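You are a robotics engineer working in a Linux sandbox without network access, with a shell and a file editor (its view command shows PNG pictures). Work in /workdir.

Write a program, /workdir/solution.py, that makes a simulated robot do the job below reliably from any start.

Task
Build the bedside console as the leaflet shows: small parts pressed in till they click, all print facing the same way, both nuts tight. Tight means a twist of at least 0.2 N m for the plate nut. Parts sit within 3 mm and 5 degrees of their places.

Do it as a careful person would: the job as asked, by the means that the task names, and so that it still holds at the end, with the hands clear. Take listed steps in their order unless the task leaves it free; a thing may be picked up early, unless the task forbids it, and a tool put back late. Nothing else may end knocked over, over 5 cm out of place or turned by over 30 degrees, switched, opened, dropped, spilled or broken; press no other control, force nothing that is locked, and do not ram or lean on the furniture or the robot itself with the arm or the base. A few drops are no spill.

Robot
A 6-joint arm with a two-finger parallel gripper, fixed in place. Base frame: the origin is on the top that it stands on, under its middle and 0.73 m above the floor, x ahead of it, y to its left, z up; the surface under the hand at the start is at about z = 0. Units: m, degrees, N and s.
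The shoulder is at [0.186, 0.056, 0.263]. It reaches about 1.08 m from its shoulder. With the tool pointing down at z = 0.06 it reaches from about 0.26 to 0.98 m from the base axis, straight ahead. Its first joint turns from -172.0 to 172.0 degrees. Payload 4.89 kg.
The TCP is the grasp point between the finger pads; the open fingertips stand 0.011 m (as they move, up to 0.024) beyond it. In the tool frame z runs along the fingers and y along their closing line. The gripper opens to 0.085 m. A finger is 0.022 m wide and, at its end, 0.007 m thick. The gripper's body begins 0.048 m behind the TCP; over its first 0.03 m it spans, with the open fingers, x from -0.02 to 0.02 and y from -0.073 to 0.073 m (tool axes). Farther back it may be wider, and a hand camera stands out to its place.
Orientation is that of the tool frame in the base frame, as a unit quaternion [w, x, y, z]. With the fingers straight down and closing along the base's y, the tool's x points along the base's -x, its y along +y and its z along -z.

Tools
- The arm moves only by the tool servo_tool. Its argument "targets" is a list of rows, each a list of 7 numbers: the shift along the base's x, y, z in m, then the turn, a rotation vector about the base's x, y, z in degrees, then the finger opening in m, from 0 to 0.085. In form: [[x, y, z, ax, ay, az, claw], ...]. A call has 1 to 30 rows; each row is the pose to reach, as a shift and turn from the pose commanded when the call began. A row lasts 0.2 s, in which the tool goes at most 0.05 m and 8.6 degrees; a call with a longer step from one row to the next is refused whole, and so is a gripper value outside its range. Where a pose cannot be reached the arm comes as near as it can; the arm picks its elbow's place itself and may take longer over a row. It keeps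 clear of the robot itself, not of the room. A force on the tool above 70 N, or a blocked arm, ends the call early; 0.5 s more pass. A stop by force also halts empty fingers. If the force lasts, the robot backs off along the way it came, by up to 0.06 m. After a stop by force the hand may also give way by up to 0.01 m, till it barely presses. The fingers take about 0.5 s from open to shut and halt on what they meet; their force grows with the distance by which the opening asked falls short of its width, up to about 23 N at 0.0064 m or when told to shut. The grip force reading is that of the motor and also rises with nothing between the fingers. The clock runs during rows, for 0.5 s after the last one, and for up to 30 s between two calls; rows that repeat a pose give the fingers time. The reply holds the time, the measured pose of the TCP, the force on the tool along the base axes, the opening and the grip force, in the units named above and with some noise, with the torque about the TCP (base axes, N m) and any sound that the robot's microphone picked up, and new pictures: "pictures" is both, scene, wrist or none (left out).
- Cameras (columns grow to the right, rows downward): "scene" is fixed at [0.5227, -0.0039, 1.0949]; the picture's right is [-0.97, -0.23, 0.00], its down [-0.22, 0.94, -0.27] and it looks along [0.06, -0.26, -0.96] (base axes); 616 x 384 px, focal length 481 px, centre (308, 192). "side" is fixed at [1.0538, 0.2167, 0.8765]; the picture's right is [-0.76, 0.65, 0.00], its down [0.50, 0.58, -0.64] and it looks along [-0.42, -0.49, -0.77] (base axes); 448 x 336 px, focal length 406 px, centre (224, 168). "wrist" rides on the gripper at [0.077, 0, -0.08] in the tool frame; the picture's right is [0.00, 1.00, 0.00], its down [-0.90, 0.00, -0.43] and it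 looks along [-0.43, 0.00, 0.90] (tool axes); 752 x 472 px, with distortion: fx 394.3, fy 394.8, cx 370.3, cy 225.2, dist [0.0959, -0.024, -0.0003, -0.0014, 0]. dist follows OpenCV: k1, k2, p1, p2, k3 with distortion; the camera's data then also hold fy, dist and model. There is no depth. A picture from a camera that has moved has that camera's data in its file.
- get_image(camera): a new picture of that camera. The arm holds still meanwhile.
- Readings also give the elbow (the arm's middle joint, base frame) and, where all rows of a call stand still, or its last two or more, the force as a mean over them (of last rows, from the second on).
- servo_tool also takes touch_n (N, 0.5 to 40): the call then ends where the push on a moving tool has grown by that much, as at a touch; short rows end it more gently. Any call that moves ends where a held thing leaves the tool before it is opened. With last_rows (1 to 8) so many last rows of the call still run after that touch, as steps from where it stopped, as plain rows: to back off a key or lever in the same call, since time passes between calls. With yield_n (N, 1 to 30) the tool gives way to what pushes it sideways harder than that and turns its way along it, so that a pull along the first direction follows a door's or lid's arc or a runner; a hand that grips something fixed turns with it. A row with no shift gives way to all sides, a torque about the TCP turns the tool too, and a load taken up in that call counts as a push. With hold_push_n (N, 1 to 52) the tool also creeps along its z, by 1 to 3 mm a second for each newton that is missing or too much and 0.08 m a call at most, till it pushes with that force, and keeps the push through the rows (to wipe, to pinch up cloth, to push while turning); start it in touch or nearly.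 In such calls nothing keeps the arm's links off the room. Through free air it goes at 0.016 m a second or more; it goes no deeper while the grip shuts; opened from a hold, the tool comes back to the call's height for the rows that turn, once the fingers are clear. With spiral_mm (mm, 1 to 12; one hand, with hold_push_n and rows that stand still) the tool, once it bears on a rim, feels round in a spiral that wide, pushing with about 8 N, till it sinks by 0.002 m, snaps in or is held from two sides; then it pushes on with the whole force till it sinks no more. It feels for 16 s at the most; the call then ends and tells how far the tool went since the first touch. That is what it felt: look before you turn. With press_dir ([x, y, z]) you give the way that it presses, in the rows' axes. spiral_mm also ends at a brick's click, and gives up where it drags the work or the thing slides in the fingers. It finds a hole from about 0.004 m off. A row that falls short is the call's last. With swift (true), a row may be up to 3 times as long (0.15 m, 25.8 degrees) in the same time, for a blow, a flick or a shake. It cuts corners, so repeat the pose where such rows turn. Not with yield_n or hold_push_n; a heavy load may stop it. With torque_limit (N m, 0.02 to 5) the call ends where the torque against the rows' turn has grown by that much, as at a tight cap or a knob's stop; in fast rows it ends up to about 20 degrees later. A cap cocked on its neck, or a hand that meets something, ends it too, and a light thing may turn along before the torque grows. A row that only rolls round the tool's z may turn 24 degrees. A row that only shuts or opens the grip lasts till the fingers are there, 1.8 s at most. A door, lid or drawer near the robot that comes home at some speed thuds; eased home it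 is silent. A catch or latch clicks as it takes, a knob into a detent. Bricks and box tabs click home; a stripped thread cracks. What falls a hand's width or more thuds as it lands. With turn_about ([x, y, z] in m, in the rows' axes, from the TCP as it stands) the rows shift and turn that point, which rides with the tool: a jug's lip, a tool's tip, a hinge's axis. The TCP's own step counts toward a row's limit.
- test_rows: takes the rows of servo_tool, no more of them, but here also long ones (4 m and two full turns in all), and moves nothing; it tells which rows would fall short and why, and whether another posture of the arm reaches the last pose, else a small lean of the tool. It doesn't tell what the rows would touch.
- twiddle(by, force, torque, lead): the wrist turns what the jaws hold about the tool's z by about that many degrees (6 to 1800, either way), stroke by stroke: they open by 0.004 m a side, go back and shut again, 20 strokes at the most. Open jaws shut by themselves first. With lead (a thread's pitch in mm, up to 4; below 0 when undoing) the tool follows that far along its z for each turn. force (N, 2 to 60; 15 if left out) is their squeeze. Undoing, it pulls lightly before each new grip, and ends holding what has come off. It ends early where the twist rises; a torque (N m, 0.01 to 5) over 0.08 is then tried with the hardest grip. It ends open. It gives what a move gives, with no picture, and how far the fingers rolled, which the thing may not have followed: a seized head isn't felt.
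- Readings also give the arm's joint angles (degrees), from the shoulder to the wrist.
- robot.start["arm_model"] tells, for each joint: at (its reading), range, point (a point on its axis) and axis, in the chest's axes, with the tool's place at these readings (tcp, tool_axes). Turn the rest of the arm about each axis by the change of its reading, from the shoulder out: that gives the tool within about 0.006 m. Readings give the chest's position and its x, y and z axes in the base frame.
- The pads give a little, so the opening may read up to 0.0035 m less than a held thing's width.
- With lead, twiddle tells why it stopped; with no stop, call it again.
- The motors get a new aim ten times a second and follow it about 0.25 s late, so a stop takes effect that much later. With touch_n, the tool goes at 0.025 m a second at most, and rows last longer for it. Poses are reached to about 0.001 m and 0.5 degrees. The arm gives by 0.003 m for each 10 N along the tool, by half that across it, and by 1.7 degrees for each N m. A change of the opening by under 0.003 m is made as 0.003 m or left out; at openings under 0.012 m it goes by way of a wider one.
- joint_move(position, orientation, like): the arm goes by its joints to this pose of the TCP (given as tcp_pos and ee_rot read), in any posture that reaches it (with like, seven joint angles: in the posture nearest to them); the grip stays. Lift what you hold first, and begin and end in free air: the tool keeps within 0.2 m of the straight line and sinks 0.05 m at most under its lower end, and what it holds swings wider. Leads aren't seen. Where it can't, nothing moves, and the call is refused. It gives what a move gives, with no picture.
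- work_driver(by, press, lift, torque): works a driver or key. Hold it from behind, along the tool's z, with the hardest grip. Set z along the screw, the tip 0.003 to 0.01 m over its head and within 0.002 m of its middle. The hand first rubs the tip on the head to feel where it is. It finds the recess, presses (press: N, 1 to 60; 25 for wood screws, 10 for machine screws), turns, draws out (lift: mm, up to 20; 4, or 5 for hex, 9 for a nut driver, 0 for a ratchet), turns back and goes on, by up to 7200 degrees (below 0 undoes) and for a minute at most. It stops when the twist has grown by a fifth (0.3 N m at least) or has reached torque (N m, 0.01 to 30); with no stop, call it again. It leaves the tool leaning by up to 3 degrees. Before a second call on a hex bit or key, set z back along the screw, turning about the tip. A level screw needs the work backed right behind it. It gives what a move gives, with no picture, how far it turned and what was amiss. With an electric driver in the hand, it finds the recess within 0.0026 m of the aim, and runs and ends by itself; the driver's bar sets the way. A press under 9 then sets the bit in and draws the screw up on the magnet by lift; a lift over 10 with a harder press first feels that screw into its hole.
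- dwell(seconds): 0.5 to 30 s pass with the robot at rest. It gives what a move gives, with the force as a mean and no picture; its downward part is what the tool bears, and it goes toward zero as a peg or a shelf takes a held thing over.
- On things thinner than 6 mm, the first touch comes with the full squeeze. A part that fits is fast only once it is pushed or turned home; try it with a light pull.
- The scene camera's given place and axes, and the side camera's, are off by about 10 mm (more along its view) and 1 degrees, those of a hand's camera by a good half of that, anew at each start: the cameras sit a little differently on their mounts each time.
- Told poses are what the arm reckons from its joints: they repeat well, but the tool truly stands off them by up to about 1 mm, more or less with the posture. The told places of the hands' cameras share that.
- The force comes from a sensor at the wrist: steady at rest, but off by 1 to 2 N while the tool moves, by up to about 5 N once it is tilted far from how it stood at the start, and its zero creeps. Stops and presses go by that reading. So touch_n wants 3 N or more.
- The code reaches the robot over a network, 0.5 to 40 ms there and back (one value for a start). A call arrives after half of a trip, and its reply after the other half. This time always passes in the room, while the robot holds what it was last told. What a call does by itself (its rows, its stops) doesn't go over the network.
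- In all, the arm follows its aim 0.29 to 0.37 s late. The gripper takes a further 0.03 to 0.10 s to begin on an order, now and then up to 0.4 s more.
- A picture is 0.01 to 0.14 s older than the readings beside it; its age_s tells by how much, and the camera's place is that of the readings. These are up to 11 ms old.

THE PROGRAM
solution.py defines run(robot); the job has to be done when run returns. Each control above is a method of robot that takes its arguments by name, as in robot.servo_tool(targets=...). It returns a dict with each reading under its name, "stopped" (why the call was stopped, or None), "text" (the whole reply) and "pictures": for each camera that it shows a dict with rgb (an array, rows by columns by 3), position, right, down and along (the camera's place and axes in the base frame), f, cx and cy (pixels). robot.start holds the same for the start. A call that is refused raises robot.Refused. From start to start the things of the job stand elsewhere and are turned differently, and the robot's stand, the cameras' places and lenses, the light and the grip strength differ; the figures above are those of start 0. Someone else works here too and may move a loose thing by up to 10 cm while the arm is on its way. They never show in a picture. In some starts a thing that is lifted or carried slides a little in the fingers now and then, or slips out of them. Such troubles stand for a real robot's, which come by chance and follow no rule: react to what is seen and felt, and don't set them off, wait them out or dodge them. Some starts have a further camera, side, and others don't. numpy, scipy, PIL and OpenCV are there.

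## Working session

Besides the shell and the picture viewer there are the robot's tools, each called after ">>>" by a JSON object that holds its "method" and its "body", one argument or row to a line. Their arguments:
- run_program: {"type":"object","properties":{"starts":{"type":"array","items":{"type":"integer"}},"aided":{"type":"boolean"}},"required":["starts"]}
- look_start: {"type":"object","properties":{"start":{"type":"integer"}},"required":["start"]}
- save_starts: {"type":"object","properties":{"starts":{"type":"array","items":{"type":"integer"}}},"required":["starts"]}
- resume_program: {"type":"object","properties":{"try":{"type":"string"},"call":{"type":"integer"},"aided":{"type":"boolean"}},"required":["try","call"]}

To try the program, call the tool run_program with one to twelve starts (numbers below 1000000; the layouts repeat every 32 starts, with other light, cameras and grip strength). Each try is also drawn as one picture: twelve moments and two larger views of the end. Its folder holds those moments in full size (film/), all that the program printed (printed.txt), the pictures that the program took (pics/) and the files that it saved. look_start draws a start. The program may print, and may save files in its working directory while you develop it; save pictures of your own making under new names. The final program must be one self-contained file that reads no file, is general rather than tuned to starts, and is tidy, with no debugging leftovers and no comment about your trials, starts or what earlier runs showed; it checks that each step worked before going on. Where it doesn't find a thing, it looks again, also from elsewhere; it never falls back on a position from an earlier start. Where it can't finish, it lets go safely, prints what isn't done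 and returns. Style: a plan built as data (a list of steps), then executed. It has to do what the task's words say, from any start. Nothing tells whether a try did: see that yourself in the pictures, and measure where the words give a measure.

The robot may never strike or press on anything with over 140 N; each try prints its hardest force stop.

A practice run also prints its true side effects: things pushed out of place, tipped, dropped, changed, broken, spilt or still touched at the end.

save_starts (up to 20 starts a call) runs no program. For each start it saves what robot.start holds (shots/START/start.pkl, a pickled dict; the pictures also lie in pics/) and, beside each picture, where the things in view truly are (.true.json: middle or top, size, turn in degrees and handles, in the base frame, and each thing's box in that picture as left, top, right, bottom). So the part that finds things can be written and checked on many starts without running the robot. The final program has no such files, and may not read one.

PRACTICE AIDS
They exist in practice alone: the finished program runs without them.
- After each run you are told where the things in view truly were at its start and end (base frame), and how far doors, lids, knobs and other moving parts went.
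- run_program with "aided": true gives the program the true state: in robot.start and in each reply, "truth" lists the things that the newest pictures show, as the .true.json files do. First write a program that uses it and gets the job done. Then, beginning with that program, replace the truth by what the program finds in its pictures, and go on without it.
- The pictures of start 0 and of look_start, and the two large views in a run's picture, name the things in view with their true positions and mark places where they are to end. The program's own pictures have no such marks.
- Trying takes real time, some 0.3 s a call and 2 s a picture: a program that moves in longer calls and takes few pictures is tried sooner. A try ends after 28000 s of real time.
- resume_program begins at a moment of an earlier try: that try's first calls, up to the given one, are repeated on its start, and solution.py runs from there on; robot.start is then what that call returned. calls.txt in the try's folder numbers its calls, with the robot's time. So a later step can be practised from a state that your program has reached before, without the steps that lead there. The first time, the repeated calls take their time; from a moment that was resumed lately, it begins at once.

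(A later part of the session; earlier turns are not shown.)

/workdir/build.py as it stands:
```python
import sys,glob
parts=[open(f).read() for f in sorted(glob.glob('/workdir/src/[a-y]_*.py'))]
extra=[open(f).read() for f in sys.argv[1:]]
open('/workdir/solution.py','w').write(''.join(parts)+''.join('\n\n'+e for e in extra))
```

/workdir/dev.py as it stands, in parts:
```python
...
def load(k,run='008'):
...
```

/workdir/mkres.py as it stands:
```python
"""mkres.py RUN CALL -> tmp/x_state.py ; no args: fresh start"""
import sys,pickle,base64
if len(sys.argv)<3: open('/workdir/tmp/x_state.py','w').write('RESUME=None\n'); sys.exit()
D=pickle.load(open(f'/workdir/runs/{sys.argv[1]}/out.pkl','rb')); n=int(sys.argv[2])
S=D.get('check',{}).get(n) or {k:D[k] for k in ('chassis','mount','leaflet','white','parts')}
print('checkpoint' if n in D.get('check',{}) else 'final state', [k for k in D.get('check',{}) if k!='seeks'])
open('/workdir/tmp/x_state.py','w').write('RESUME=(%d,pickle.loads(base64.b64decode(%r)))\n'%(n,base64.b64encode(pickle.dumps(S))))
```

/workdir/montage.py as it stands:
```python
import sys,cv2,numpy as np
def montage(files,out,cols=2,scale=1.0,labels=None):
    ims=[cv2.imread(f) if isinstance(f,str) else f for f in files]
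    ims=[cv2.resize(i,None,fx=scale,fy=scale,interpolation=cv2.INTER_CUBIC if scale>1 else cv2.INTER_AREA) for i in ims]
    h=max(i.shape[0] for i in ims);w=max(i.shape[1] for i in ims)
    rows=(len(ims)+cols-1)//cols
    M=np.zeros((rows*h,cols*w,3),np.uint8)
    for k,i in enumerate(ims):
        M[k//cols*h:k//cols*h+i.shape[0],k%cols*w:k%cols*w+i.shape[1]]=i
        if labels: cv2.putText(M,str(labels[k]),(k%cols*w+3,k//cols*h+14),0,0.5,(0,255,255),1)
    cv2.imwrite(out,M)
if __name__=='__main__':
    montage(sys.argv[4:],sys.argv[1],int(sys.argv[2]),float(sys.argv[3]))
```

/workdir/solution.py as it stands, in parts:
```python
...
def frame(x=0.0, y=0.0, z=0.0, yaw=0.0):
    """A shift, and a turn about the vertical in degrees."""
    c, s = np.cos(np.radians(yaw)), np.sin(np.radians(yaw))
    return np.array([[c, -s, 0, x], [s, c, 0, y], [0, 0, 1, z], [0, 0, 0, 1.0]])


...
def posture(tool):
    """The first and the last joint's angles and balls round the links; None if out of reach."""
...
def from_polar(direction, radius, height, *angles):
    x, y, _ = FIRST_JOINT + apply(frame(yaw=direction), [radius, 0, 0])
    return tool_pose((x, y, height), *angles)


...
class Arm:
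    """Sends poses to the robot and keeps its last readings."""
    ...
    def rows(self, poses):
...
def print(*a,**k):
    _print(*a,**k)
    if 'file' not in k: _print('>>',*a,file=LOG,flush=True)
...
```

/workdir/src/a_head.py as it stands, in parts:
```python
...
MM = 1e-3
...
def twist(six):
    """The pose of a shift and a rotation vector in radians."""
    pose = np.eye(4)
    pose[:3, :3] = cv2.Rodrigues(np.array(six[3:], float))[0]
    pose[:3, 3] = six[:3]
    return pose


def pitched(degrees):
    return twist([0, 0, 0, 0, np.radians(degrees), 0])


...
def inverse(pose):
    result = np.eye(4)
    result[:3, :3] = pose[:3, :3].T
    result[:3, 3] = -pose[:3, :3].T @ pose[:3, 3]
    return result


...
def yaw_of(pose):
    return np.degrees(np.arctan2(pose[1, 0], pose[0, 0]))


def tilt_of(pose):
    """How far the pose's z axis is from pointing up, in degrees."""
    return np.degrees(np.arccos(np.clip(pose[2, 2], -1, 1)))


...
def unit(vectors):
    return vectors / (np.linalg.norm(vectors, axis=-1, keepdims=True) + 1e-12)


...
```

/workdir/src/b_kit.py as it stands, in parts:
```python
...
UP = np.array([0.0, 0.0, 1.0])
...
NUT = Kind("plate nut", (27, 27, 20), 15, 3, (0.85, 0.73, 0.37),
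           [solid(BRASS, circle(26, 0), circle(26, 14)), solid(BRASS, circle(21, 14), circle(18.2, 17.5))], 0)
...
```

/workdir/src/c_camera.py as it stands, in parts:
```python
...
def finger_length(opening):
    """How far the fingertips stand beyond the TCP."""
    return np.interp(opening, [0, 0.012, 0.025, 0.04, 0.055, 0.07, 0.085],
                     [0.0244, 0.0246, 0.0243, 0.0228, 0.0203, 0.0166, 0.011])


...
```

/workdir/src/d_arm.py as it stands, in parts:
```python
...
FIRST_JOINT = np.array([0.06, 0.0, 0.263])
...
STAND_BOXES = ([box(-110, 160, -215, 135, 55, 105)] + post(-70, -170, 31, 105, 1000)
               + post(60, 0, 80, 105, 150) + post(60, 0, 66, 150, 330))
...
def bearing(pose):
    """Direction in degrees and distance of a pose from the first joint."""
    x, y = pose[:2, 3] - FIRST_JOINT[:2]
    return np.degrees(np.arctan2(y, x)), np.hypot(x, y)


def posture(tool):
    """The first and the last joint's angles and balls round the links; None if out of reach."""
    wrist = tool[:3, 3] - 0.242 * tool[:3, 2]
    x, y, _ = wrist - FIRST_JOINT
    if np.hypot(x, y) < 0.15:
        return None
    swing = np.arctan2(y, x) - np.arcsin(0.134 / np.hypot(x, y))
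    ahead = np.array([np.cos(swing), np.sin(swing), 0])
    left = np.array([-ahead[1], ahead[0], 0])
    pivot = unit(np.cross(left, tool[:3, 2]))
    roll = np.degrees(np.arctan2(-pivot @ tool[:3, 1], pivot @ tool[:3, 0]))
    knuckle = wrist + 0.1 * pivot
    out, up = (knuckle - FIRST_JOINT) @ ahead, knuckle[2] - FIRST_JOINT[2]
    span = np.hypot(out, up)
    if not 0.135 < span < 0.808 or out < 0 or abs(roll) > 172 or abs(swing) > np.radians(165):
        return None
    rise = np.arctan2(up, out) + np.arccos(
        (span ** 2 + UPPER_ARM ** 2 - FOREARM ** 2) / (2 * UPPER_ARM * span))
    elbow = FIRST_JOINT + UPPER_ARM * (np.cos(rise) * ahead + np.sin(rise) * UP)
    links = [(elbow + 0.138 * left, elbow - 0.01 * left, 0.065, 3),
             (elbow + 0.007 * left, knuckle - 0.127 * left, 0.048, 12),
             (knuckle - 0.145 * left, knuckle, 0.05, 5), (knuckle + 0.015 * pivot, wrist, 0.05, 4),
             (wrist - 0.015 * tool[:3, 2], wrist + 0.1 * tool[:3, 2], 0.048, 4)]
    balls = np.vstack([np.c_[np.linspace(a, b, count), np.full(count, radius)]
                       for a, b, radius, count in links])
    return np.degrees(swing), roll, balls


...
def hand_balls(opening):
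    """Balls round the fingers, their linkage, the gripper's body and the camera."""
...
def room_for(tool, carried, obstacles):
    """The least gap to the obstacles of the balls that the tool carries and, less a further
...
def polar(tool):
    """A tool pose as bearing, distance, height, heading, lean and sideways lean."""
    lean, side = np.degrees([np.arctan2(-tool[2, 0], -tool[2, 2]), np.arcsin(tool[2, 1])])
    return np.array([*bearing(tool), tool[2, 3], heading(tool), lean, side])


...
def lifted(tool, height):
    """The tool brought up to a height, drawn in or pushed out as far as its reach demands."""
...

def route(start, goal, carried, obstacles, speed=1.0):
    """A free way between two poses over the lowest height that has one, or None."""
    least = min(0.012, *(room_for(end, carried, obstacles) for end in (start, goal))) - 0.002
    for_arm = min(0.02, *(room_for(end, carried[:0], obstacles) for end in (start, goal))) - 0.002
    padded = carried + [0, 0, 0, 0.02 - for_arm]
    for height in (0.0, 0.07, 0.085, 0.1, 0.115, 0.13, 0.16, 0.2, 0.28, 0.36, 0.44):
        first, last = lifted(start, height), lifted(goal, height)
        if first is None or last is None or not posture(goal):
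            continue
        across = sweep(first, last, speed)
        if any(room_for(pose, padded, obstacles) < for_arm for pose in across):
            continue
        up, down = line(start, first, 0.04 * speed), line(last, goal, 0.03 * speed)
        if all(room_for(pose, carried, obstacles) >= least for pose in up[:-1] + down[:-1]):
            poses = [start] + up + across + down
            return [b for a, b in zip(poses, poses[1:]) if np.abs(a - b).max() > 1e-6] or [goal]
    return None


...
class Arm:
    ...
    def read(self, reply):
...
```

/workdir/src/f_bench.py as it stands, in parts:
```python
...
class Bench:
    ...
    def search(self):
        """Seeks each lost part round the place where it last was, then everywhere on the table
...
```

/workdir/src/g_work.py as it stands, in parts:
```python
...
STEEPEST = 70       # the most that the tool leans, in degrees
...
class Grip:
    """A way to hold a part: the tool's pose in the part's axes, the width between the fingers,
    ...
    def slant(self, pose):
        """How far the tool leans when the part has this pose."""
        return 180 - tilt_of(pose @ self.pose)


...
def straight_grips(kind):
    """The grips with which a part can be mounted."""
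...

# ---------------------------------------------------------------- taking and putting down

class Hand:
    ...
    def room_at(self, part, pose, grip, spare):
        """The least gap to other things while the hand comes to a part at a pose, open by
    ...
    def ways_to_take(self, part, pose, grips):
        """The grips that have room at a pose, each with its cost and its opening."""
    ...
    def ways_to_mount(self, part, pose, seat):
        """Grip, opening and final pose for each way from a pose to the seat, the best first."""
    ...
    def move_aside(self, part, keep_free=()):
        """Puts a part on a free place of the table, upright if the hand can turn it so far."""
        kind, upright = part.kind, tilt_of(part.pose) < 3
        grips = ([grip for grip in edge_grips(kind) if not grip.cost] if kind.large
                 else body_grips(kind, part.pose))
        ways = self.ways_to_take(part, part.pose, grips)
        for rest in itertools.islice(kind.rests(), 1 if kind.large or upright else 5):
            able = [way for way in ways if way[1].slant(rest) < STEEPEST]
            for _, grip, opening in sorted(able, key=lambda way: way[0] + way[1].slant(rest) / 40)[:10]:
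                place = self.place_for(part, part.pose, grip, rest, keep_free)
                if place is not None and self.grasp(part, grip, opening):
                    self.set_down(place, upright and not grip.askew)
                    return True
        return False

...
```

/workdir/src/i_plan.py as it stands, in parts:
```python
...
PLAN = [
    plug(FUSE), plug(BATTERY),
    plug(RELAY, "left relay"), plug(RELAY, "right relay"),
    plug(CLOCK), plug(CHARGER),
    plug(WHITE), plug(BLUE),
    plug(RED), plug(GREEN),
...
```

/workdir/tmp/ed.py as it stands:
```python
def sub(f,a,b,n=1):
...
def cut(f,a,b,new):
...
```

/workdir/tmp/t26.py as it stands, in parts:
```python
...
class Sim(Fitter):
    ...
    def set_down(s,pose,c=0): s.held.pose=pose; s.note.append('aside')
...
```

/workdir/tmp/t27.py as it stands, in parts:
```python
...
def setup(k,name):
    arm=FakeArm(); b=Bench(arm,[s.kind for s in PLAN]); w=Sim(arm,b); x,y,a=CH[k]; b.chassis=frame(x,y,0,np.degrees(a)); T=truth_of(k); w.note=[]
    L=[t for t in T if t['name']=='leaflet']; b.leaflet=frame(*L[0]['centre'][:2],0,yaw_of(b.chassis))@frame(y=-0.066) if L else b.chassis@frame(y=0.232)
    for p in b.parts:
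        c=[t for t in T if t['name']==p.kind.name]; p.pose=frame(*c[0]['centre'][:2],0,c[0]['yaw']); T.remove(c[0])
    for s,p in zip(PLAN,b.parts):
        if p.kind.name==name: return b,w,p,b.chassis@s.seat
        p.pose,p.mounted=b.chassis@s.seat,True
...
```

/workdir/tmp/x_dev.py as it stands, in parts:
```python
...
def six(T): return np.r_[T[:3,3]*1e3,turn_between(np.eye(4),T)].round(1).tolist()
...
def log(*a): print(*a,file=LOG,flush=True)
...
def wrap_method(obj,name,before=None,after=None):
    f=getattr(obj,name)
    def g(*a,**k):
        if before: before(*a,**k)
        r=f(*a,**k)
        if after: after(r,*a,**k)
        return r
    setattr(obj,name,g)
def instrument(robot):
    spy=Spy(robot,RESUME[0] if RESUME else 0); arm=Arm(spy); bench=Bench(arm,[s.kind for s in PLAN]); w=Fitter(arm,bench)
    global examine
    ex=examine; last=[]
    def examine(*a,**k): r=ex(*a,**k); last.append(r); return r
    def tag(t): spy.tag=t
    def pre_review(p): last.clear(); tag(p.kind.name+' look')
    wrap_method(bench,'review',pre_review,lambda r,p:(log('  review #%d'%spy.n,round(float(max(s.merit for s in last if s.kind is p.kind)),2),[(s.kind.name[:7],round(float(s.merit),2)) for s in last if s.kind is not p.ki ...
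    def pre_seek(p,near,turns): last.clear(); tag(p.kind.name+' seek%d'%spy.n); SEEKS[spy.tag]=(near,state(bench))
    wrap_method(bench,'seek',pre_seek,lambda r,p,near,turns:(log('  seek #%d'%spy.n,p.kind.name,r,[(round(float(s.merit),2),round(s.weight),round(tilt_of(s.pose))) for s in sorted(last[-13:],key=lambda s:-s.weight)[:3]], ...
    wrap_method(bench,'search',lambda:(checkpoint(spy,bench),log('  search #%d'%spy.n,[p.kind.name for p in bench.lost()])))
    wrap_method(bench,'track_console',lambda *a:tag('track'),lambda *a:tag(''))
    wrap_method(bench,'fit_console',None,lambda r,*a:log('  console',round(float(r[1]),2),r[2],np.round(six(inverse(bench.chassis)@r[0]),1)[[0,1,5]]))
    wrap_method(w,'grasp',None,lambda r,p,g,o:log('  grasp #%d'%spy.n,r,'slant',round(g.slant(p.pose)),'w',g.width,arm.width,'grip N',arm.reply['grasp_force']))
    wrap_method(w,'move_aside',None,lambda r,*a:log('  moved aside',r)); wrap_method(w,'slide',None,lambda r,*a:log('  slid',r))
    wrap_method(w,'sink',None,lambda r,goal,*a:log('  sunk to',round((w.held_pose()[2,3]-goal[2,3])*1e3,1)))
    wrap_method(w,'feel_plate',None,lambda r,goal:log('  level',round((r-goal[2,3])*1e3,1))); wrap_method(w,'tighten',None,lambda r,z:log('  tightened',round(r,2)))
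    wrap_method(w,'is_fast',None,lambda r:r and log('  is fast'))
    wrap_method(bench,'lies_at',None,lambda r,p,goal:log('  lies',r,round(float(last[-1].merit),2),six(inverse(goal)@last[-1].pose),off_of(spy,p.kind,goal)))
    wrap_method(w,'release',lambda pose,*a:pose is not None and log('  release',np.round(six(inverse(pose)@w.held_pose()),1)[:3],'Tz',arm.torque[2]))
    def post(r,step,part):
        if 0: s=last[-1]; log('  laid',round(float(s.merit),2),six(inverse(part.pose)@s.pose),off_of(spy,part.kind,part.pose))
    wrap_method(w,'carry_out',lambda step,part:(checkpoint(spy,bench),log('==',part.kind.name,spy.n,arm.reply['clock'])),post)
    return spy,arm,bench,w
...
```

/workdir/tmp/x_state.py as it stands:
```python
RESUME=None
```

```bash
cd /workdir && cat > tmp/x_probe.py <<'E'
import pickle,re,time
def run(robot):
    arm=Arm(robot); out=[]; rng=np.random.default_rng(0); t0=time.time()
    start=arm.pose
    def probe(b,z,lean,ldir,head,rs):
        # lean of the tool toward direction ldir off the radial; head: roll about own z
        poses=[]
        for r in rs:
            p=from_polar(b,r,z,b+ldir,lean,0)@frame(yaw=head); poses.append(p)
        pre=[from_polar(b*0.5-25,0.55,0.3,b*0.5-25,0,0),from_polar(b,0.55,0.3,b,0,0),from_polar(b,0.55,0.25,b+ldir,lean,0)@frame(yaw=head)]
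        try: r=robot.test_rows(targets=arm.rows(pre+poses))
        except robot.Refused as e: out.append((b,z,lean,ldir,head,poses,'refused '+str(e))); return
        out.append((b,z,lean,ldir,head,poses,r['text']))
    for b in (-60,0,40,75):
        for z in (0.025,0.07,0.15,0.25):
            for lean,ldir in ((0,0),(15,180),(30,180),(20,90),(20,-90),(12,0)):
                for head in (0,110,-110):
                    if b in(-60,40) and head: continue
                    probe(b,z,lean,ldir,head if ldir!=180 else head+160,np.arange(0.38,0.13,-0.01))
    for lean,ldir in ((0,0),(30,0),(48,0),(48,40),(48,-40),(56,50)):
        for z in (0.025,0.1):
            probe(-30,z,lean,ldir,0,np.arange(0.88,1.08,0.008)); 
            R=max(r for r in np.arange(0.8,1.1,0.001) if posture(from_polar(-30,r,z,-30+ldir,lean,0)))
            probe(-30,z,lean,ldir,0,np.r_[0.7,0.8,np.arange(R-0.004,R+0.016,0.001)])
    pickle.dump(out,open('probe.pkl','wb')); print(len(out),time.time()-t0); print(out[0][-1])
E
python3 build.py tmp/x_probe.py && grep -c "def run" solution.py
```

```text
2
```

>>> {"method": "run_program", "body": {
  "starts": [26],
  "aided": true
}}

```text
start 26: the program ran to its end; ended at 10 s after 216 calls; force stops 0; side effects: none; picture: runs/025_start26/film.png
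truly, at the start (base frame, m): teak surround middle [0.652, 0.549, 0.013], turned -26.0 degrees; face plate middle [0.288, -0.044, 0.012], turned -50.0 degrees; block battery middle [0.817, 0.244, 0.009], turned -47.0 degrees; relay middle [0.525, 0.048, 0.012], turned 126.0 degrees; relay middle [0.563, 0.016, 0.012], turned -173.0 degrees; fuse middle [0.523, 0.35, 0.012], turned 59.0 degrees; clock module middle [0.64, 0.117, 0.018], turned -128.0 degrees; charging module middle [0.759, 0.331, 0.018], turned -5.0 degrees; dimmer module middle [0.294, 0.119, 0.022], turned -119.0 degrees; white switch middle [0.622, 0.353, 0.019], turned 54.0 degrees; blue switch middle [0.436, 0.329, 0.019], turned -80.0 degrees; red switch middle [0.505, 0.397, 0.019], turned -16.0 degrees; green switch middle [0.375, 0.355, 0.019], turned -77.0 degrees; dimmer cap middle [0.395, 0.275, 0.009], turned -151.0 degrees; plate nut middle [0.139, 0.269, 0.01], turned 44.0 degrees; plate nut middle [0.244, -0.253, 0.01], turned 25.0 degrees
truly, at the end (base frame, m): teak surround middle [0.652, 0.549, 0.013], turned -26.0 degrees; face plate middle [0.288, -0.044, 0.012], turned -50.0 degrees; block battery middle [0.817, 0.244, 0.009], turned -47.0 degrees; relay middle [0.525, 0.048, 0.012], turned 126.0 degrees; relay middle [0.563, 0.016, 0.012], turned -173.0 degrees; fuse middle [0.523, 0.35, 0.012], turned 59.0 degrees; clock module middle [0.64, 0.117, 0.018], turned -128.0 degrees; charging module middle [0.759, 0.331, 0.018], turned -5.0 degrees; dimmer module middle [0.294, 0.119, 0.022], turned -119.0 degrees; white switch middle [0.622, 0.353, 0.019], turned 54.0 degrees; blue switch middle [0.436, 0.329, 0.019], turned -80.0 degrees; red switch middle [0.505, 0.397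, 0.019], turned -16.0 degrees; green switch middle [0.375, 0.355, 0.019], turned -77.0 degrees; dimmer cap middle [0.395, 0.275, 0.009], turned -151.0 degrees; plate nut middle [0.139, 0.269, 0.01], turned 44.0 degrees; plate nut middle [0.244, -0.253, 0.01], turned 25.0 degrees
216 49.0030300617218
would fall short: row 14, 15, 16, 17, 18, 19, 20, 21, 22, 23, 24, 25, 26, 27, 28 (row 14: the arm would meet the robot's body; short by 0.004 m and 0.0 degrees; no clear posture reaches the last pose from here)
```

```bash
cd /workdir && cat > tmp/t37.py <<'E'
exec(open('/workdir/dev.py').read())
import re
P=pickle.load(open('runs/025_start26/probe.pkl','rb'))
def geo(tool):
    wrist = tool[:3, 3] - 0.242 * tool[:3, 2]
    x, y, _ = wrist - FIRST_JOINT
    if np.hypot(x,y)<0.135: return None
    swing = np.arctan2(y, x) - np.arcsin(0.134 / np.hypot(x, y))
    ahead = np.array([np.cos(swing), np.sin(swing), 0]); left = np.array([-ahead[1], ahead[0], 0])
    pivot = unit(np.cross(left, tool[:3, 2])); roll = np.degrees(np.arctan2(-pivot @ tool[:3, 1], pivot @ tool[:3, 0]))
    knuckle = wrist + 0.1 * pivot
    out, up = (knuckle - FIRST_JOINT) @ ahead, knuckle[2] - FIRST_JOINT[2]
    return out,up,np.hypot(out,up),roll
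if __name__=='__main__':
  last=None
  for b,z,lean,ldir,head,poses,text in P:
    m=re.search(r'\(row (\d+): ([^;]*); short by ([\d.]+) m and ([\d.]+)',text)
    if (b,z)!=last: print('\n',b,z,end=': '); last=(b,z)
    if not m: print('[%d/%d/%d %s]'%(lean,ldir,head,text[:12]),end=' '); continue
    k=int(m[1])-4
    if k<0: print('[%d/%d/%d pre]'%(lean,ldir,head),end=' '); continue
    g=geo(poses[k]) or (0,0,0,0)
    print('[%d/%d/%d %s r%d o%d s%d +%d]'%(lean,ldir,head,'B' if 'body' in m[2] else m[2][:9],bearing(poses[k])[1]*1e3+.5,g[0]*1e3,g[2]*1e3,float(m[3])*1e3),end=' ')
E
python3 tmp/t37.py
```

```text
 -60 0.025: [0/0/0 B r280 o145 s145 +4] [15/180/160 B r220 o151 s152 +6] [30/180/160 B r200 o203 s203 +13] [20/90/0 B r300 o183 s184 +5] [20/-90/0 B r260 o137 s139 +12] [12/0/0 B r330 o147 s148 +4] 
 -60 0.07: [0/0/0 B r270 o134 s143 +4] [15/180/160 B r210 o140 s153 +11] [30/180/160 B r210 o214 s223 +11] [20/90/0 B r290 o173 s182 +9] [20/-90/0 B r260 o137 s140 +7] [12/0/0 B r320 o135 s138 +11] 
 -60 0.15: [0/0/0 B r220 o74 s148 +8] [15/180/160 B r160 o80 s162 +5] [30/180/160 every row is] [20/90/0 B r200 o74 s162 +6] [20/-90/0 B r230 o104 s149 +4] [12/0/0 B r290 o100 s146 +6] 
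 -60 0.25: [0/0/0 B r180 o20 s229 +10] [15/180/160 B r160 o80 s254 +10] [30/180/160 B r140 o134 s275 +8] [20/90/0 B r210 o86 s258 +12] [20/-90/0 B r150 o7 s200 +13] [12/0/0 B r210 o-12 s212 +9] 
 0 0.025: [0/0/0 B r280 o145 s145 +4] [0/0/110 B r280 o145 s145 +4] [0/0/-110 B r280 o145 s145 +4] [15/180/160 B r210 o140 s141 +5] [15/180/270 B r210 o140 s141 +5] [15/180/50 B r210 o140 s141 +5] [30/180/160 B r150 o146 s147 +4] [30/180/270 B r150 o146 s147 +4] [30/180/50 B r150 o146 s147 +4] [20/90/0 B r260 o141 s141 +5] [20/90/110 B r260 o141 s141 +5] [20/90/-110 B r260 o141 s141 +5] [20/-90/0 B r260 o137 s139 +12] [20/-90/110 B r260 o137 s139 +13] [20/-90/-110 B r260 o137 s139 +12] [12/0/0 B r330 o147 s148 +4] [12/0/110 B r330 o147 s148 +4] [12/0/-110 B r330 o147 s148 +4] 
 0 0.07: [0/0/0 B r270 o134 s143 +4] [0/0/110 B r270 o134 s143 +4] [0/0/-110 B r270 o134 s143 +4] [15/180/160 B r200 o128 s143 +9] [15/180/270 B r200 o128 s143 +9] [15/180/50 B r200 o128 s143 +9] [30/180/160 B r140 o134 s147 +5] [30/180/270 B r140 o134 s147 +9] [30/180/50 B r140 o134 s147 +5] [20/90/0 B r250 o130 s143 +9] [20/90/110 B r250 o130 s143 +9] [20/90/-110 B r250 o130 s143 +9] [20/-90/0 B r260 o137 s140 +8] [20/-90/110 B r260 o137 s140 +8] [20/-90/-110 B r260 o137 s140 +7] [12/0/0 B r320 o135 s138 +11] [12/0/110 B r320 o135 s138 +11] [12/0/-110 B r320 o135 s138 +11] 
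 0 0.15: [0/0/0 B r220 o74 s148 +8] [0/0/110 B r220 o74 s148 +8] [0/0/-110 B r220 o74 s148 +8] [15/180/160 B r160 o80 s162 +5] [15/180/270 B r150 o67 s156 +6] [15/180/50 B r150 o67 s156 +4] [30/180/160 every row is] [30/180/270 every row is] [30/180/50 every row is] [20/90/0 B r200 o74 s162 +6] [20/90/110 B r230 o108 s178 +5] [20/90/-110 B r210 o86 s167 +11] [20/-90/0 B r230 o104 s149 +4] [20/-90/110 B r230 o104 s149 +5] [20/-90/-110 B r230 o104 s149 +4] [12/0/0 B r290 o100 s146 +6] [12/0/110 B r290 o100 s146 +6] [12/0/-110 B r290 o100 s146 +8] 
 0 0.25: [0/0/0 B r180 o20 s229 +10] [0/0/110 B r200 o48 s234 +6] [0/0/-110 B r160 o-12 s229 +10] [15/180/160 B r160 o80 s254 +10] [15/180/270 B r140 o53 s246 +11] [15/180/50 every row is] [30/180/160 B r140 o134 s275 +8] [30/180/270 every row is] [30/180/50 every row is] [20/90/0 B r210 o86 s258 +11] [20/90/110 B r190 o63 s253 +10] [20/90/-110 B r210 o86 s258 +11] [20/-90/0 B r150 o7 s200 +13] [20/-90/110 joint 6 a r190 o58 s212 +11] [20/-90/-110 B r150 o7 s200 +10] [12/0/0 B r210 o-12 s212 +9] [12/0/110 B r230 o20 s210 +8] [12/0/-110 B r210 o-12 s212 +4] 
 40 0.025: [0/0/0 B r280 o145 s145 +4] [15/180/160 B r210 o140 s141 +5] [30/180/160 B r150 o146 s147 +12] [20/90/0 B r260 o141 s141 +5] [20/-90/0 B r260 o137 s139 +13] [12/0/0 B r330 o147 s148 +4] 
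 40 0.07: [0/0/0 B r270 o134 s143 +4] [15/180/160 B r200 o128 s143 +9] [30/180/160 B r170 o169 s180 +11] [20/90/0 B r250 o130 s143 +9] [20/-90/0 B r260 o137 s140 +8] [12/0/0 B r320 o135 s138 +11] 
 40 0.15: [0/0/0 B r220 o74 s148 +8] [15/180/160 B r160 o80 s162 +5] [30/180/160 every row is] [20/90/0 B r200 o74 s162 +6] [20/-90/0 B r230 o104 s149 +4] [12/0/0 B r290 o100 s146 +6] 
 40 0.25: [0/0/0 B r180 o20 s229 +10] [15/180/160 B r160 o80 s254 +10] [30/180/160 B r140 o134 s275 +8] [20/90/0 B r210 o86 s258 +12] [20/-90/0 B r150 o7 s200 +13] [12/0/0 B r210 o-12 s212 +9] 
 75 0.025: [0/0/0 B r280 o145 s145 +4] [0/0/110 B r280 o145 s145 +4] [0/0/-110 B r280 o145 s145 +4] [15/180/160 B r210 o140 s141 +5] [15/180/270 B r210 o140 s141 +5] [15/180/50 B r210 o140 s141 +6] [30/180/160 B r150 o146 s147 +4] [30/180/270 B r180 o180 s181 +4] [30/180/50 B r170 o169 s170 +13] [20/90/0 B r260 o141 s141 +5] [20/90/110 B r260 o141 s141 +5] [20/90/-110 B r260 o141 s141 +5] [20/-90/0 B r260 o137 s139 +13] [20/-90/110 B r260 o137 s139 +13] [20/-90/-110 B r260 o137 s139 +13] [12/0/0 B r330 o147 s148 +4] [12/0/110 B r330 o147 s148 +4] [12/0/-110 B r330 o147 s148 +4] 
 75 0.07: [0/0/0 B r270 o134 s143 +4] [0/0/110 B r270 o134 s143 +4] [0/0/-110 B r270 o134 s143 +4] [15/180/160 B r200 o128 s143 +9] [15/180/270 B r200 o128 s143 +9] [15/180/50 B r200 o128 s143 +9] [30/180/160 B r150 o146 s158 +4] [30/180/270 B r180 o180 s191 +7] [30/180/50 B r180 o180 s191 +6] [20/90/0 B r250 o130 s143 +10] [20/90/110 B r250 o130 s143 +9] [20/90/-110 B r250 o130 s143 +9] [20/-90/0 B r260 o137 s140 +8] [20/-90/110 B r260 o137 s140 +9] [20/-90/-110 B r260 o137 s140 +8] [12/0/0 B r320 o135 s138 +11] [12/0/110 B r320 o135 s138 +11] [12/0/-110 B r320 o135 s138 +11] 
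 75 0.15: [0/0/0 B r280 o145 s194 +4] [0/0/110 B r280 o145 s194 +4] [0/0/-110 B r280 o145 s194 +4] [15/180/160 B r220 o151 s208 +13] [15/180/270 B r220 o151 s208 +13] [15/180/50 B r220 o151 s208 +13] [30/180/160 B r160 o157 s212 +5] [30/180/270 B r160 o157 s212 +5] [30/180/50 B r160 o157 s212 +5] [20/90/0 B r200 o74 s162 +6] [20/90/110 B r230 o108 s178 +5] [20/90/-110 B r210 o86 s167 +11] [20/-90/0 B r240 o115 s157 +13] [20/-90/110 B r250 o127 s165 +4] [20/-90/-110 B r240 o115 s157 +13] [12/0/0 B r300 o112 s154 +7] [12/0/110 B r300 o112 s154 +7] [12/0/-110 B r300 o112 s154 +7] 
 75 0.25: [0/0/0 B r350 o223 s319 +6] [0/0/110 B r350 o223 s319 +6] [0/0/-110 B r350 o223 s319 +6] [15/180/160 B r290 o229 s335 +9] [15/180/270 B r290 o229 s335 +8] [15/180/50 B r290 o229 s335 +9] [30/180/160 B r220 o225 s331 +10] [30/180/270 B r220 o225 s331 +10] [30/180/50 B r220 o225 s331 +11] [20/90/0 B r320 o204 s312 +5] [20/90/110 B r320 o204 s312 +5] [20/90/-110 B r320 o204 s312 +5] [20/-90/0 B r330 o212 s298 +5] [20/-90/110 B r330 o212 s298 +5] [20/-90/-110 B r330 o212 s298 +5] [12/0/0 B r380 o203 s288 +11] [12/0/110 B r380 o203 s288 +11] [12/0/-110 B r380 o203 s288 +11] 
 -30 0.025: [0/0/0 joint 3 a r936 o826 s826 +9] [0/0/0 joint 3 a r931 o821 s821 +3] 
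 -30 0.1: [0/0/0 joint 3 a r928 o818 s822 +4] [0/0/0 joint 3 a r927 o817 s821 +3] 
 -30 0.025: [30/0/0 joint 3 a r1040 o822 s826 +9] [30/0/0 joint 3 a r1035 o817 s821 +4] 
 -30 0.1: [30/0/0 joint 3 a r1040 o822 s822 +5] [30/0/0 joint 3 a r1038 o820 s820 +3] 
 -30 0.025: [48/0/0 joint 3 a r1064 o806 s820 +4] [48/0/0 joint 3 a r1064 o806 s820 +4] 
 -30 0.1: [48/0/0 joint 3 a r1080 o822 s826 +9] [48/0/0 joint 3 a r1074 o816 s820 +3] 
 -30 0.025: [48/40/0 joint 3 a r1040 o814 s825 +8] [48/40/0 joint 3 a r1036 o810 s821 +4] 
 -30 0.1: [48/40/0 joint 3 a r1048 o822 s824 +8] [48/40/0 joint 3 a r1044 o818 s820 +3] 
 -30 0.025: [48/-40/0 joint 3 a r1024 o808 s820 +3] [48/-40/0 joint 3 a r1024 o808 s820 +3] 
 -30 0.1: [48/-40/0 joint 3 a r1040 o824 s826 +10] [48/-40/0 joint 3 a r1034 o818 s820 +4] 
 -30 0.025: [56/50/0 joint 3 a r1024 o810 s824 +7] [56/50/0 joint 3 a r1020 o806 s820 +3] 
 -30 0.1: [56/50/0 joint 3 a r1032 o818 s822 +5] [56/50/0 joint 3 a r1031 o817 s821 +4] 
```

```bash
cd /workdir && sed -i 's/if not 0.135 < span < 0.808 or/if not 0.153 < span < 0.815 or/' src/d_arm.py && cat > tmp/t38.py <<'E'
__name__='x'
exec(open('/workdir/tmp/t37.py').read())
bad=0;early=[]
for b,z,lean,ldir,head,poses,text in P[:192]:
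    m=re.search(r'\(row (\d+): ([^;]*); short by ([\d.]+) m and ([\d.]+)',text)
    k=int(m[1])-4 if m else len(poses)
    mine=next((i for i,p in enumerate(poses) if room_for(p,hand_balls(0.085),STAND_BOXES)<0),len(poses))
    if mine>k: g=geo(poses[k]); print(b,z,lean,ldir,head,'sim',k,'mine',mine,np.round(g,3),round(room_for(poses[k],hand_balls(0.085),STAND_BOXES),3))
    else: early.append(k-mine)
print(np.bincount(early))
E
python3 tmp/t38.py
```

```text
-60 0.15 15 180 160 sim 22 mine 24 [  0.08    0.142   0.163 -56.055] 0.018
-60 0.25 0 0 0 sim 20 mine 21 [  0.02    0.229   0.23  -48.111] 0.006
-60 0.25 15 180 160 sim 22 mine 25 [  0.08    0.242   0.255 -56.055] 0.027
-60 0.25 30 180 160 sim 24 mine 25 [  0.134   0.241   0.276 -47.39 ] 0.031
-60 0.25 20 -90 0 sim 23 mine 24 [ 0.008  0.201  0.201 66.14 ] 0.002
0 0.15 15 180 160 sim 22 mine 24 [  0.08    0.142   0.163 -56.055] 0.018
0 0.15 15 180 270 sim 23 mine 24 [ 0.067  0.141  0.156 51.904] 0.015
0 0.15 15 180 50 sim 23 mine 24 [   0.067    0.141    0.156 -168.096] 0.016
0 0.15 20 90 0 sim 18 mine 21 [   0.075    0.145    0.163 -152.226] 0.02
0 0.15 20 90 110 sim 15 mine 21 [  0.108   0.142   0.179 -34.732] 0.027
0 0.15 20 90 -110 sim 17 mine 21 [  0.086   0.144   0.168 100.491] 0.02
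0 0.25 0 0 0 sim 20 mine 22 [  0.02    0.229   0.23  -48.111] 0.009
0 0.25 0 0 110 sim 18 mine 22 [ 0.048  0.229  0.234 67.933] 0.055
0 0.25 15 180 160 sim 22 mine 25 [  0.08    0.242   0.255 -56.055] 0.027
0 0.25 15 180 270 sim 24 mine 25 [ 0.054  0.24   0.246 49.585] 0.005
0 0.25 30 180 160 sim 24 mine 25 [  0.134   0.241   0.276 -47.39 ] 0.041
0 0.25 20 90 0 sim 17 mine 24 [   0.086    0.244    0.259 -149.509] 0.063
0 0.25 20 90 110 sim 19 mine 22 [  0.063   0.245   0.253 -45.207] 0.025
0 0.25 20 90 -110 sim 17 mine 24 [  0.086   0.244   0.259 100.491] 0.077
0 0.25 20 -90 0 sim 23 mine 24 [ 0.008  0.201  0.201 66.14 ] 0.003
0 0.25 12 0 110 sim 15 mine 17 [ 0.021  0.21   0.211 62.406] 0.079
40 0.15 15 180 160 sim 22 mine 24 [  0.08    0.142   0.163 -56.055] 0.017
40 0.15 20 90 0 sim 18 mine 21 [   0.075    0.145    0.163 -152.226] 0.02
40 0.25 0 0 0 sim 20 mine 21 [  0.02    0.229   0.23  -48.111] 0.009
40 0.25 15 180 160 sim 22 mine 25 [  0.08    0.242   0.255 -56.055] 0.026
40 0.25 30 180 160 sim 24 mine 25 [  0.134   0.241   0.276 -47.39 ] 0.04
40 0.25 20 90 0 sim 17 mine 24 [   0.086    0.244    0.259 -149.509] 0.061
[73 59 16  4  2  1  0  2  1  0  1  1  0  0  0  0  0  0  1  0  1  1  0  2]
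```

```bash
cd /workdir && cat tmp/ed.py && grep -n "askew\|body_grips\|lifted(" src/*.py | cut -c1-150; grep -n "#39[2-6]" runs/024_start31/log.txt | cut -c1-250; grep -n "#3[0-4] " runs/024_start26/log.txt | cut -c1-250; grep -n "def finger_length" -A6 src/c_camera.py; grep -n "def levelled" -A22 src/e_find.py;  grep -n "def alike" -A12 src/e_find.py
```

```text
def sub(f,a,b,n=1):
    f='/workdir/src/'+f.replace('.py','')+'.py'; s=open(f).read(); assert s.count(a)>=1,(f,a); open(f,'w').write(s.replace(a,b) if n==0 else s.replace(a,b,n))
def cut(f,a,b,new):
    f='/workdir/src/'+f.replace('.py','')+'.py'; s=open(f).read(); i=s.index(a); j=s.index(b,i) if b else len(s); open(f,'w').write(s[:i]+new+s[j:])
src/d_arm.py:131:def lifted(tool, height):
src/d_arm.py:147:        first, last = lifted(start, height), lifted(goal, height)
src/g_work.py:15:    askew: float = 0.0
src/g_work.py:62:def body_grips(kind, pose):
src/g_work.py:157:        if not -0.0036 - grip.askew < arm.width - grip.width < 0.002:
src/g_work.py:203:        above = lifted(arm.aim, arm.aim[2, 3] + 0.04)
src/g_work.py:255:                 else body_grips(kind, part.pose))
src/g_work.py:262:                    self.set_down(place, upright and not grip.askew)
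116:   #394 [6] t 668.6 z 0.0377 F [0.7, -0.5, 0.2] Tz 0.01 w 0.0237 out of reach, approached as far as the arm can: row 9 (row 9: the arm would meet the robot's body; short by 0.005 m and 0.0 degrees)
3:   #30 [] t 41.5 z 0.2637 F [0.7, -0.5, 0.3] Tz -0.02 w 0.0851 out of reach, approached as far as the arm can: row 1 (row 1: the arm would meet the robot's body; short by 0.003 m and 1.0 degrees)
4:   #31 [] t 42.4 z 0.2637 F [0.8, -0.5, 0.3] Tz -0.02 w 0.0851 out of reach, approached as far as the arm can: row 1 (row 1: the arm would meet the robot's body; short by 0.003 m and 1.0 degrees)
5:   #32 [] t 43.2 z 0.2637 F [0.5, -0.3, 0.2] Tz -0.01 w 0.0851 out of reach, approached as far as the arm can: row 1 (row 1: the arm would meet the robot's body; short by 0.003 m and 1.0 degrees)
6:   #33 [] t 44.1 z 0.2637 F [0.6, -0.4, 0.3] Tz -0.02 w 0.0851 out of reach, approached as far as the arm can: row 1 (row 1: the arm would meet the robot's body; short by 0.003 m and 1.0 degrees)
4:def finger_length(opening):
5-    """How far the fingertips stand beyond the TCP."""
6-    return np.interp(opening, [0, 0.012, 0.025, 0.04, 0.055, 0.07, 0.085],
7-                     [0.0244, 0.0246, 0.0243, 0.0228, 0.0203, 0.0166, 0.011])
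8-
9-
10-def finger_hulls(opening):
344:def levelled(kind, pose, table):
345-    """The pose laid flat on the table if it is nearly so."""
346-    for rest in kind.rests():
347-        off = pose @ inverse(rest)
348-        flat = frame(*apply(pose, kind.centre)[:2], table, yaw_of(off)) @ rest
349-        if np.abs(apply(flat, kind.hull) - apply(pose, kind.hull)).max() < 2.5 * MM:
350-            return flat
351-    return pose
336:def alike(kind, a, b):
337-    """Whether two poses of a part look much the same."""
338-    off = inverse(a) @ b
339-    spin = abs(wrap(yaw_of(off) * 360 / kind.symmetry)) * kind.symmetry / 360 if kind.symmetry else 0
340-    return (np.linalg.norm(apply(off, kind.centre) - kind.centre) < 5 * MM
341-            and max(tilt_of(off), spin) < (3 if kind.large else 15))
342-
343-
344-def levelled(kind, pose, table):
345-    """The pose laid flat on the table if it is nearly so."""
346-    for rest in kind.rests():
347-        off = pose @ inverse(rest)
348-        flat = frame(*apply(pose, kind.centre)[:2], table, yaw_of(off)) @ rest
```

```bash
cd /workdir && python3 - <<'E'
exec(open('tmp/ed.py').read())
cut('g_work','def body_grips(kind, pose):','# ---------------------------------------------------------------- taking','''def square_tools(kind, up):
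    """The tool's orientations, as steep as can be, that close squarely on a small part."""
    if kind.symmetry:
        lines = list(np.eye(3))
    elif abs(up[2]) > 0.9:
        lines = [frame(yaw=turn)[:3, 0] for turn in range(0, 180, 20)]
    else:
        lines = [unit(np.cross(up, UP)), UP]
    for closing in lines + [-closing for closing in lines]:
        if abs(closing @ up) < 0.9:
            down, tool = unit((closing @ up) * closing - up), np.eye(4)
            tool[:3, :3] = np.c_[np.cross(closing, down), closing, down]
            yield tool


def body_grips(kind, pose):
    """The grips on a small part, whichever way it lies: at its middle or at the corner that is
    nearest to the hand, and square to its faces or askew."""
    up, body = pose[2, :3], np.array([*kind.size[:2], kind.top]) * MM
    outer = body + 2 * (kind.size[2] - kind.top) * MM * UP
    skews = (0, 12, -12, 24, -24) if kind.symmetry and np.abs(up).max() > 0.998 else (0,)
    grips = []
    for square, skew, lean in itertools.product(square_tools(kind, up), skews, range(-63, 64, 9)):
        leaning = square @ pitched(lean)
        tool = twist([0, 0, 0, *np.radians(skew) * up]) @ leaning
        across = np.linalg.norm(square[:3, 1] * body)
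        spanned = np.linalg.norm(tool[:3, 1] * outer, 1 if kind.symmetry else 2)
        inset = 7 * MM + across / 2 * np.tan(np.radians(abs(skew)))
        corner = np.maximum(body / 2 - inset, 0) if kind.symmetry else 3 * MM * UP
        corner = corner * np.sign(np.round(-leaning[:3, 2], 1))
        for cost, shift, tips in ((0, 0, 5), (0.4, 0, 0), (0.6, corner, 5), (1.2, corner, 0)):
            held = frame(*kind.centre + shift) @ tool @ frame(z=tips * MM - finger_length(across))
            grips.append(Grip(held, spanned, cost + abs(skew) / 12 + abs(square[2, 1]), spanned - across))
    return [grip for grip in grips if grip.slant(pose) < STEEPEST]


def varied(ways, count):
    """The first few ways, passing over those whose tool is turned much as in an earlier one."""
    chosen = []
    for way in ways:
        turns = [inverse(way[1].pose) @ other[1].pose for other in chosen]
        if len(chosen) < count and all(tilt_of(turn) > 8 or abs(yaw_of(turn)) > 50 for turn in turns):
            chosen.append(way)
    return chosen


''')
sub('g_work',"""            able = [way for way in ways if way[1].slant(rest) < STEEPEST]
            for _, grip, opening in sorted(able, key=lambda way: way[0] + way[1].slant(rest) / 40)[:10]:
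""","""            able = sorted((way for way in ways if way[1].slant(rest) < STEEPEST),
                          key=lambda way: way[0] + way[1].slant(rest) / 40)
            for _, grip, opening in able[:10] + varied(able[10:], 12):
""")
sub('g_work',"self.set_down(place, upright and not grip.askew)","self.set_down(place, upright and grip.askew < MM)")
sub('d_arm',"or out < 0 or","or out < 0.11 or")
cut('d_arm','def lifted(tool, height):','def route','''def lifted(tool, height, nearest=0.0, farthest=np.inf):
    """The tool brought up to a height and within a range of distances, drawn in or pushed out
    further if its reach demands that."""
    direction, radius, z, *angles = polar(tool)
    for shift in sorted(np.arange(-0.2, 0.2, 0.01), key=abs):
        pose = from_polar(direction, np.clip(radius, nearest, farthest) + shift, max(z, height), *angles)
        if posture(pose):
            return pose
    return None


''')
sub('d_arm',"""    for height in (0.0, 0.07, 0.085, 0.1, 0.115, 0.13, 0.16, 0.2, 0.28, 0.36, 0.44):
        first, last = lifted(start, height), lifted(goal, height)
""","""    heights = (0.0, 0.07, 0.085, 0.1, 0.115, 0.13, 0.16, 0.2, 0.28, 0.36, 0.44)
    for height, distances in itertools.product(heights, ((0, np.inf), (0.42, 0.8))):
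        first, last = lifted(start, height, *distances), lifted(goal, height, *distances)
""")
E
(python3 tmp/t26.py $(seq 0 15) > tmp/o1.txt 2>&1 &  python3 tmp/t26.py $(seq 16 31) > tmp/o2.txt 2>&1; wait); cat tmp/o1.txt tmp/o2.txt
```

```text
0 4s ery27/16; nut18/16
1 5s use27/16; ery18/16; nut9/16
2 5s ery9/16; nut27/16
3 3s ule0/10; tch36/16
4 4s use9/16
5 6s ery9/16; nut9/16
6 7s ate45/16; nut9/16; nut18/16
7 4s ery9/16; lay0/6
8 6s use27/16; tch0/16; cap9/16
9 5s ery18/16; tch9/16; nut18/16
10 5s use18/16; ery36/16; ule18/16; tch18/16
11 3s use9/16
12 4s lay0/10; nut18/16
13 5s ery18/16; nut9/16; nut9/16
14 7s lay45/16K; ule0/10; tch18/16; nut9/16; nut9/16
15 7s ule0/16; tch0/16; ate15/16,slid70; cap18/16
16 4s use27/16K; ery27/16; tch45/16
17 6s use9/16; ery36/16; nut9/16
18 6s und30/16,slid70; nut9/16; nut18/16
19 5s ery36/16; nut9/16
20 4s use36/16; ery18/16; lay0/6; und0/16,slid30
21 6s use18/16; ery36/16K; tch18/16; nut9/16
22 6s ule0/16; nut9/16
23 4s use36/16; nut9/16
24 7s ery9/16; lay9/16; nut9/16
25 2s ate0/16,slid30
26 6s ule9/16; ate15/16,slid70; nut9/16
27 2s 
28 5s use9/16; nut18/16; nut9/16
29 7s use27/16; tch18/16; cap9/16; nut9/16; nut9/16
30 5s use36/16K; ery27/16; lay9/16
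31 8s lay0/16; tch0/10; ate15/16,slid49; nut27/16; nut18/16
```

```bash
cd /workdir && cat > tmp/t39.py <<'E'
__name__='x'
exec(open('/workdir/tmp/t27.py').read())
for k in (21,17,19,1,5,13,14,24):
    b,w,p,seat=setup(k,'plate nut')
    for p,s in zip(b.parts[14:],PLAN[14:]):
        seat=b.chassis@s.seat
        ways=w.ways_to_take(p,p.pose,straight_grips(NUT))
        print(k,np.round(bearing(p.pose),2),np.round(p.pose[:2,3],3),six(inverse(b.chassis)@p.pose)[:2],len(ways),len(w.ways_to_mount(p,p.pose,seat)),round(max(w.room_at(p,p.pose,g,0.006) for g in straight_grips(NUT))*1e3,1))
E
python3 tmp/t39.py
```

```text
21 [-27.58   0.43] [ 0.441 -0.199] [ 167. -126.] 17 130 4.5
21 [-78.57   0.46] [ 0.152 -0.455] [456. 130.] 0 0 -0.3
17 [-16.42   0.33] [ 0.379 -0.094] [ 225. -235.] 17 130 4.5
17 [-79.63   0.47] [ 0.144 -0.459] [460. 130.] 0 0 -3.5
19 [-50.58   0.28] [ 0.24  -0.219] [336.  -2.] 0 0 -1000.0
19 [-58.06   0.43] [ 0.29  -0.369] [286. 148.] 17 131 4.5
1 [-77.41   0.31] [ 0.127 -0.3  ] [485. -13.] 0 0 -17.1
1 [-72.45   0.55] [ 0.226 -0.525] [386. 212.] 17 130 4.5
5 [-70.74   0.31] [ 0.161 -0.289] [459.  72.] 0 0 -1.1
5 [-61.31   0.54] [ 0.321 -0.477] [299. 260.] 16 121 4.5
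13 [-78.82   0.42] [ 0.141 -0.41 ] [467. 133.] 0 0 -8.4
13 [-75.15   0.34] [ 0.148 -0.332] [460.  55.] 0 0 -6.5
14 [-73.83   0.34] [ 0.156 -0.331] [404. -10.] 0 0 -2.7
14 [-78.55   0.48] [ 0.155 -0.469] [405. 128.] 0 0 0.2
24 [-25.24   0.33] [ 0.357 -0.14 ] [350.76   2.81] 17 131 4.5
24 [-34.7    0.28] [ 0.294 -0.162] [410.86 -26.18] 0 0 -1000.0
```

```bash
cd /workdir && python3 - <<'E'
s=open('tmp/x_dev.py').read()
s=s.replace("""    wrap_method(w,'move_aside'""","""    gr=w.grasp
    def grasp(p,g,o):
        try: return gr(p,g,o)
        except Trouble: log('  failed grasp #%d'%spy.n,'slant',round(g.slant(gr_pose[0])),'w',round(g.width,4),'askew',round(g.askew,4),'shut',shut[-1:],'r',round(bearing(gr_pose[0])[1],2)); raise
    gr_pose=[None]; shut=[]; w.grasp=grasp
    wrap_method(w,'grasp',lambda p,g,o:(gr_pose.__setitem__(0,p.pose),shut.clear()))
    wrap_method(arm,'set_fingers',None,lambda r,o:o or shut.append(arm.width))
    wrap_method(w,'move_aside'""")
open('tmp/x_dev.py','w').write(s)
E
python3 mkres.py && python3 build.py tmp/x_dev.py tmp/x_state.py
```

```text
(no output)
```

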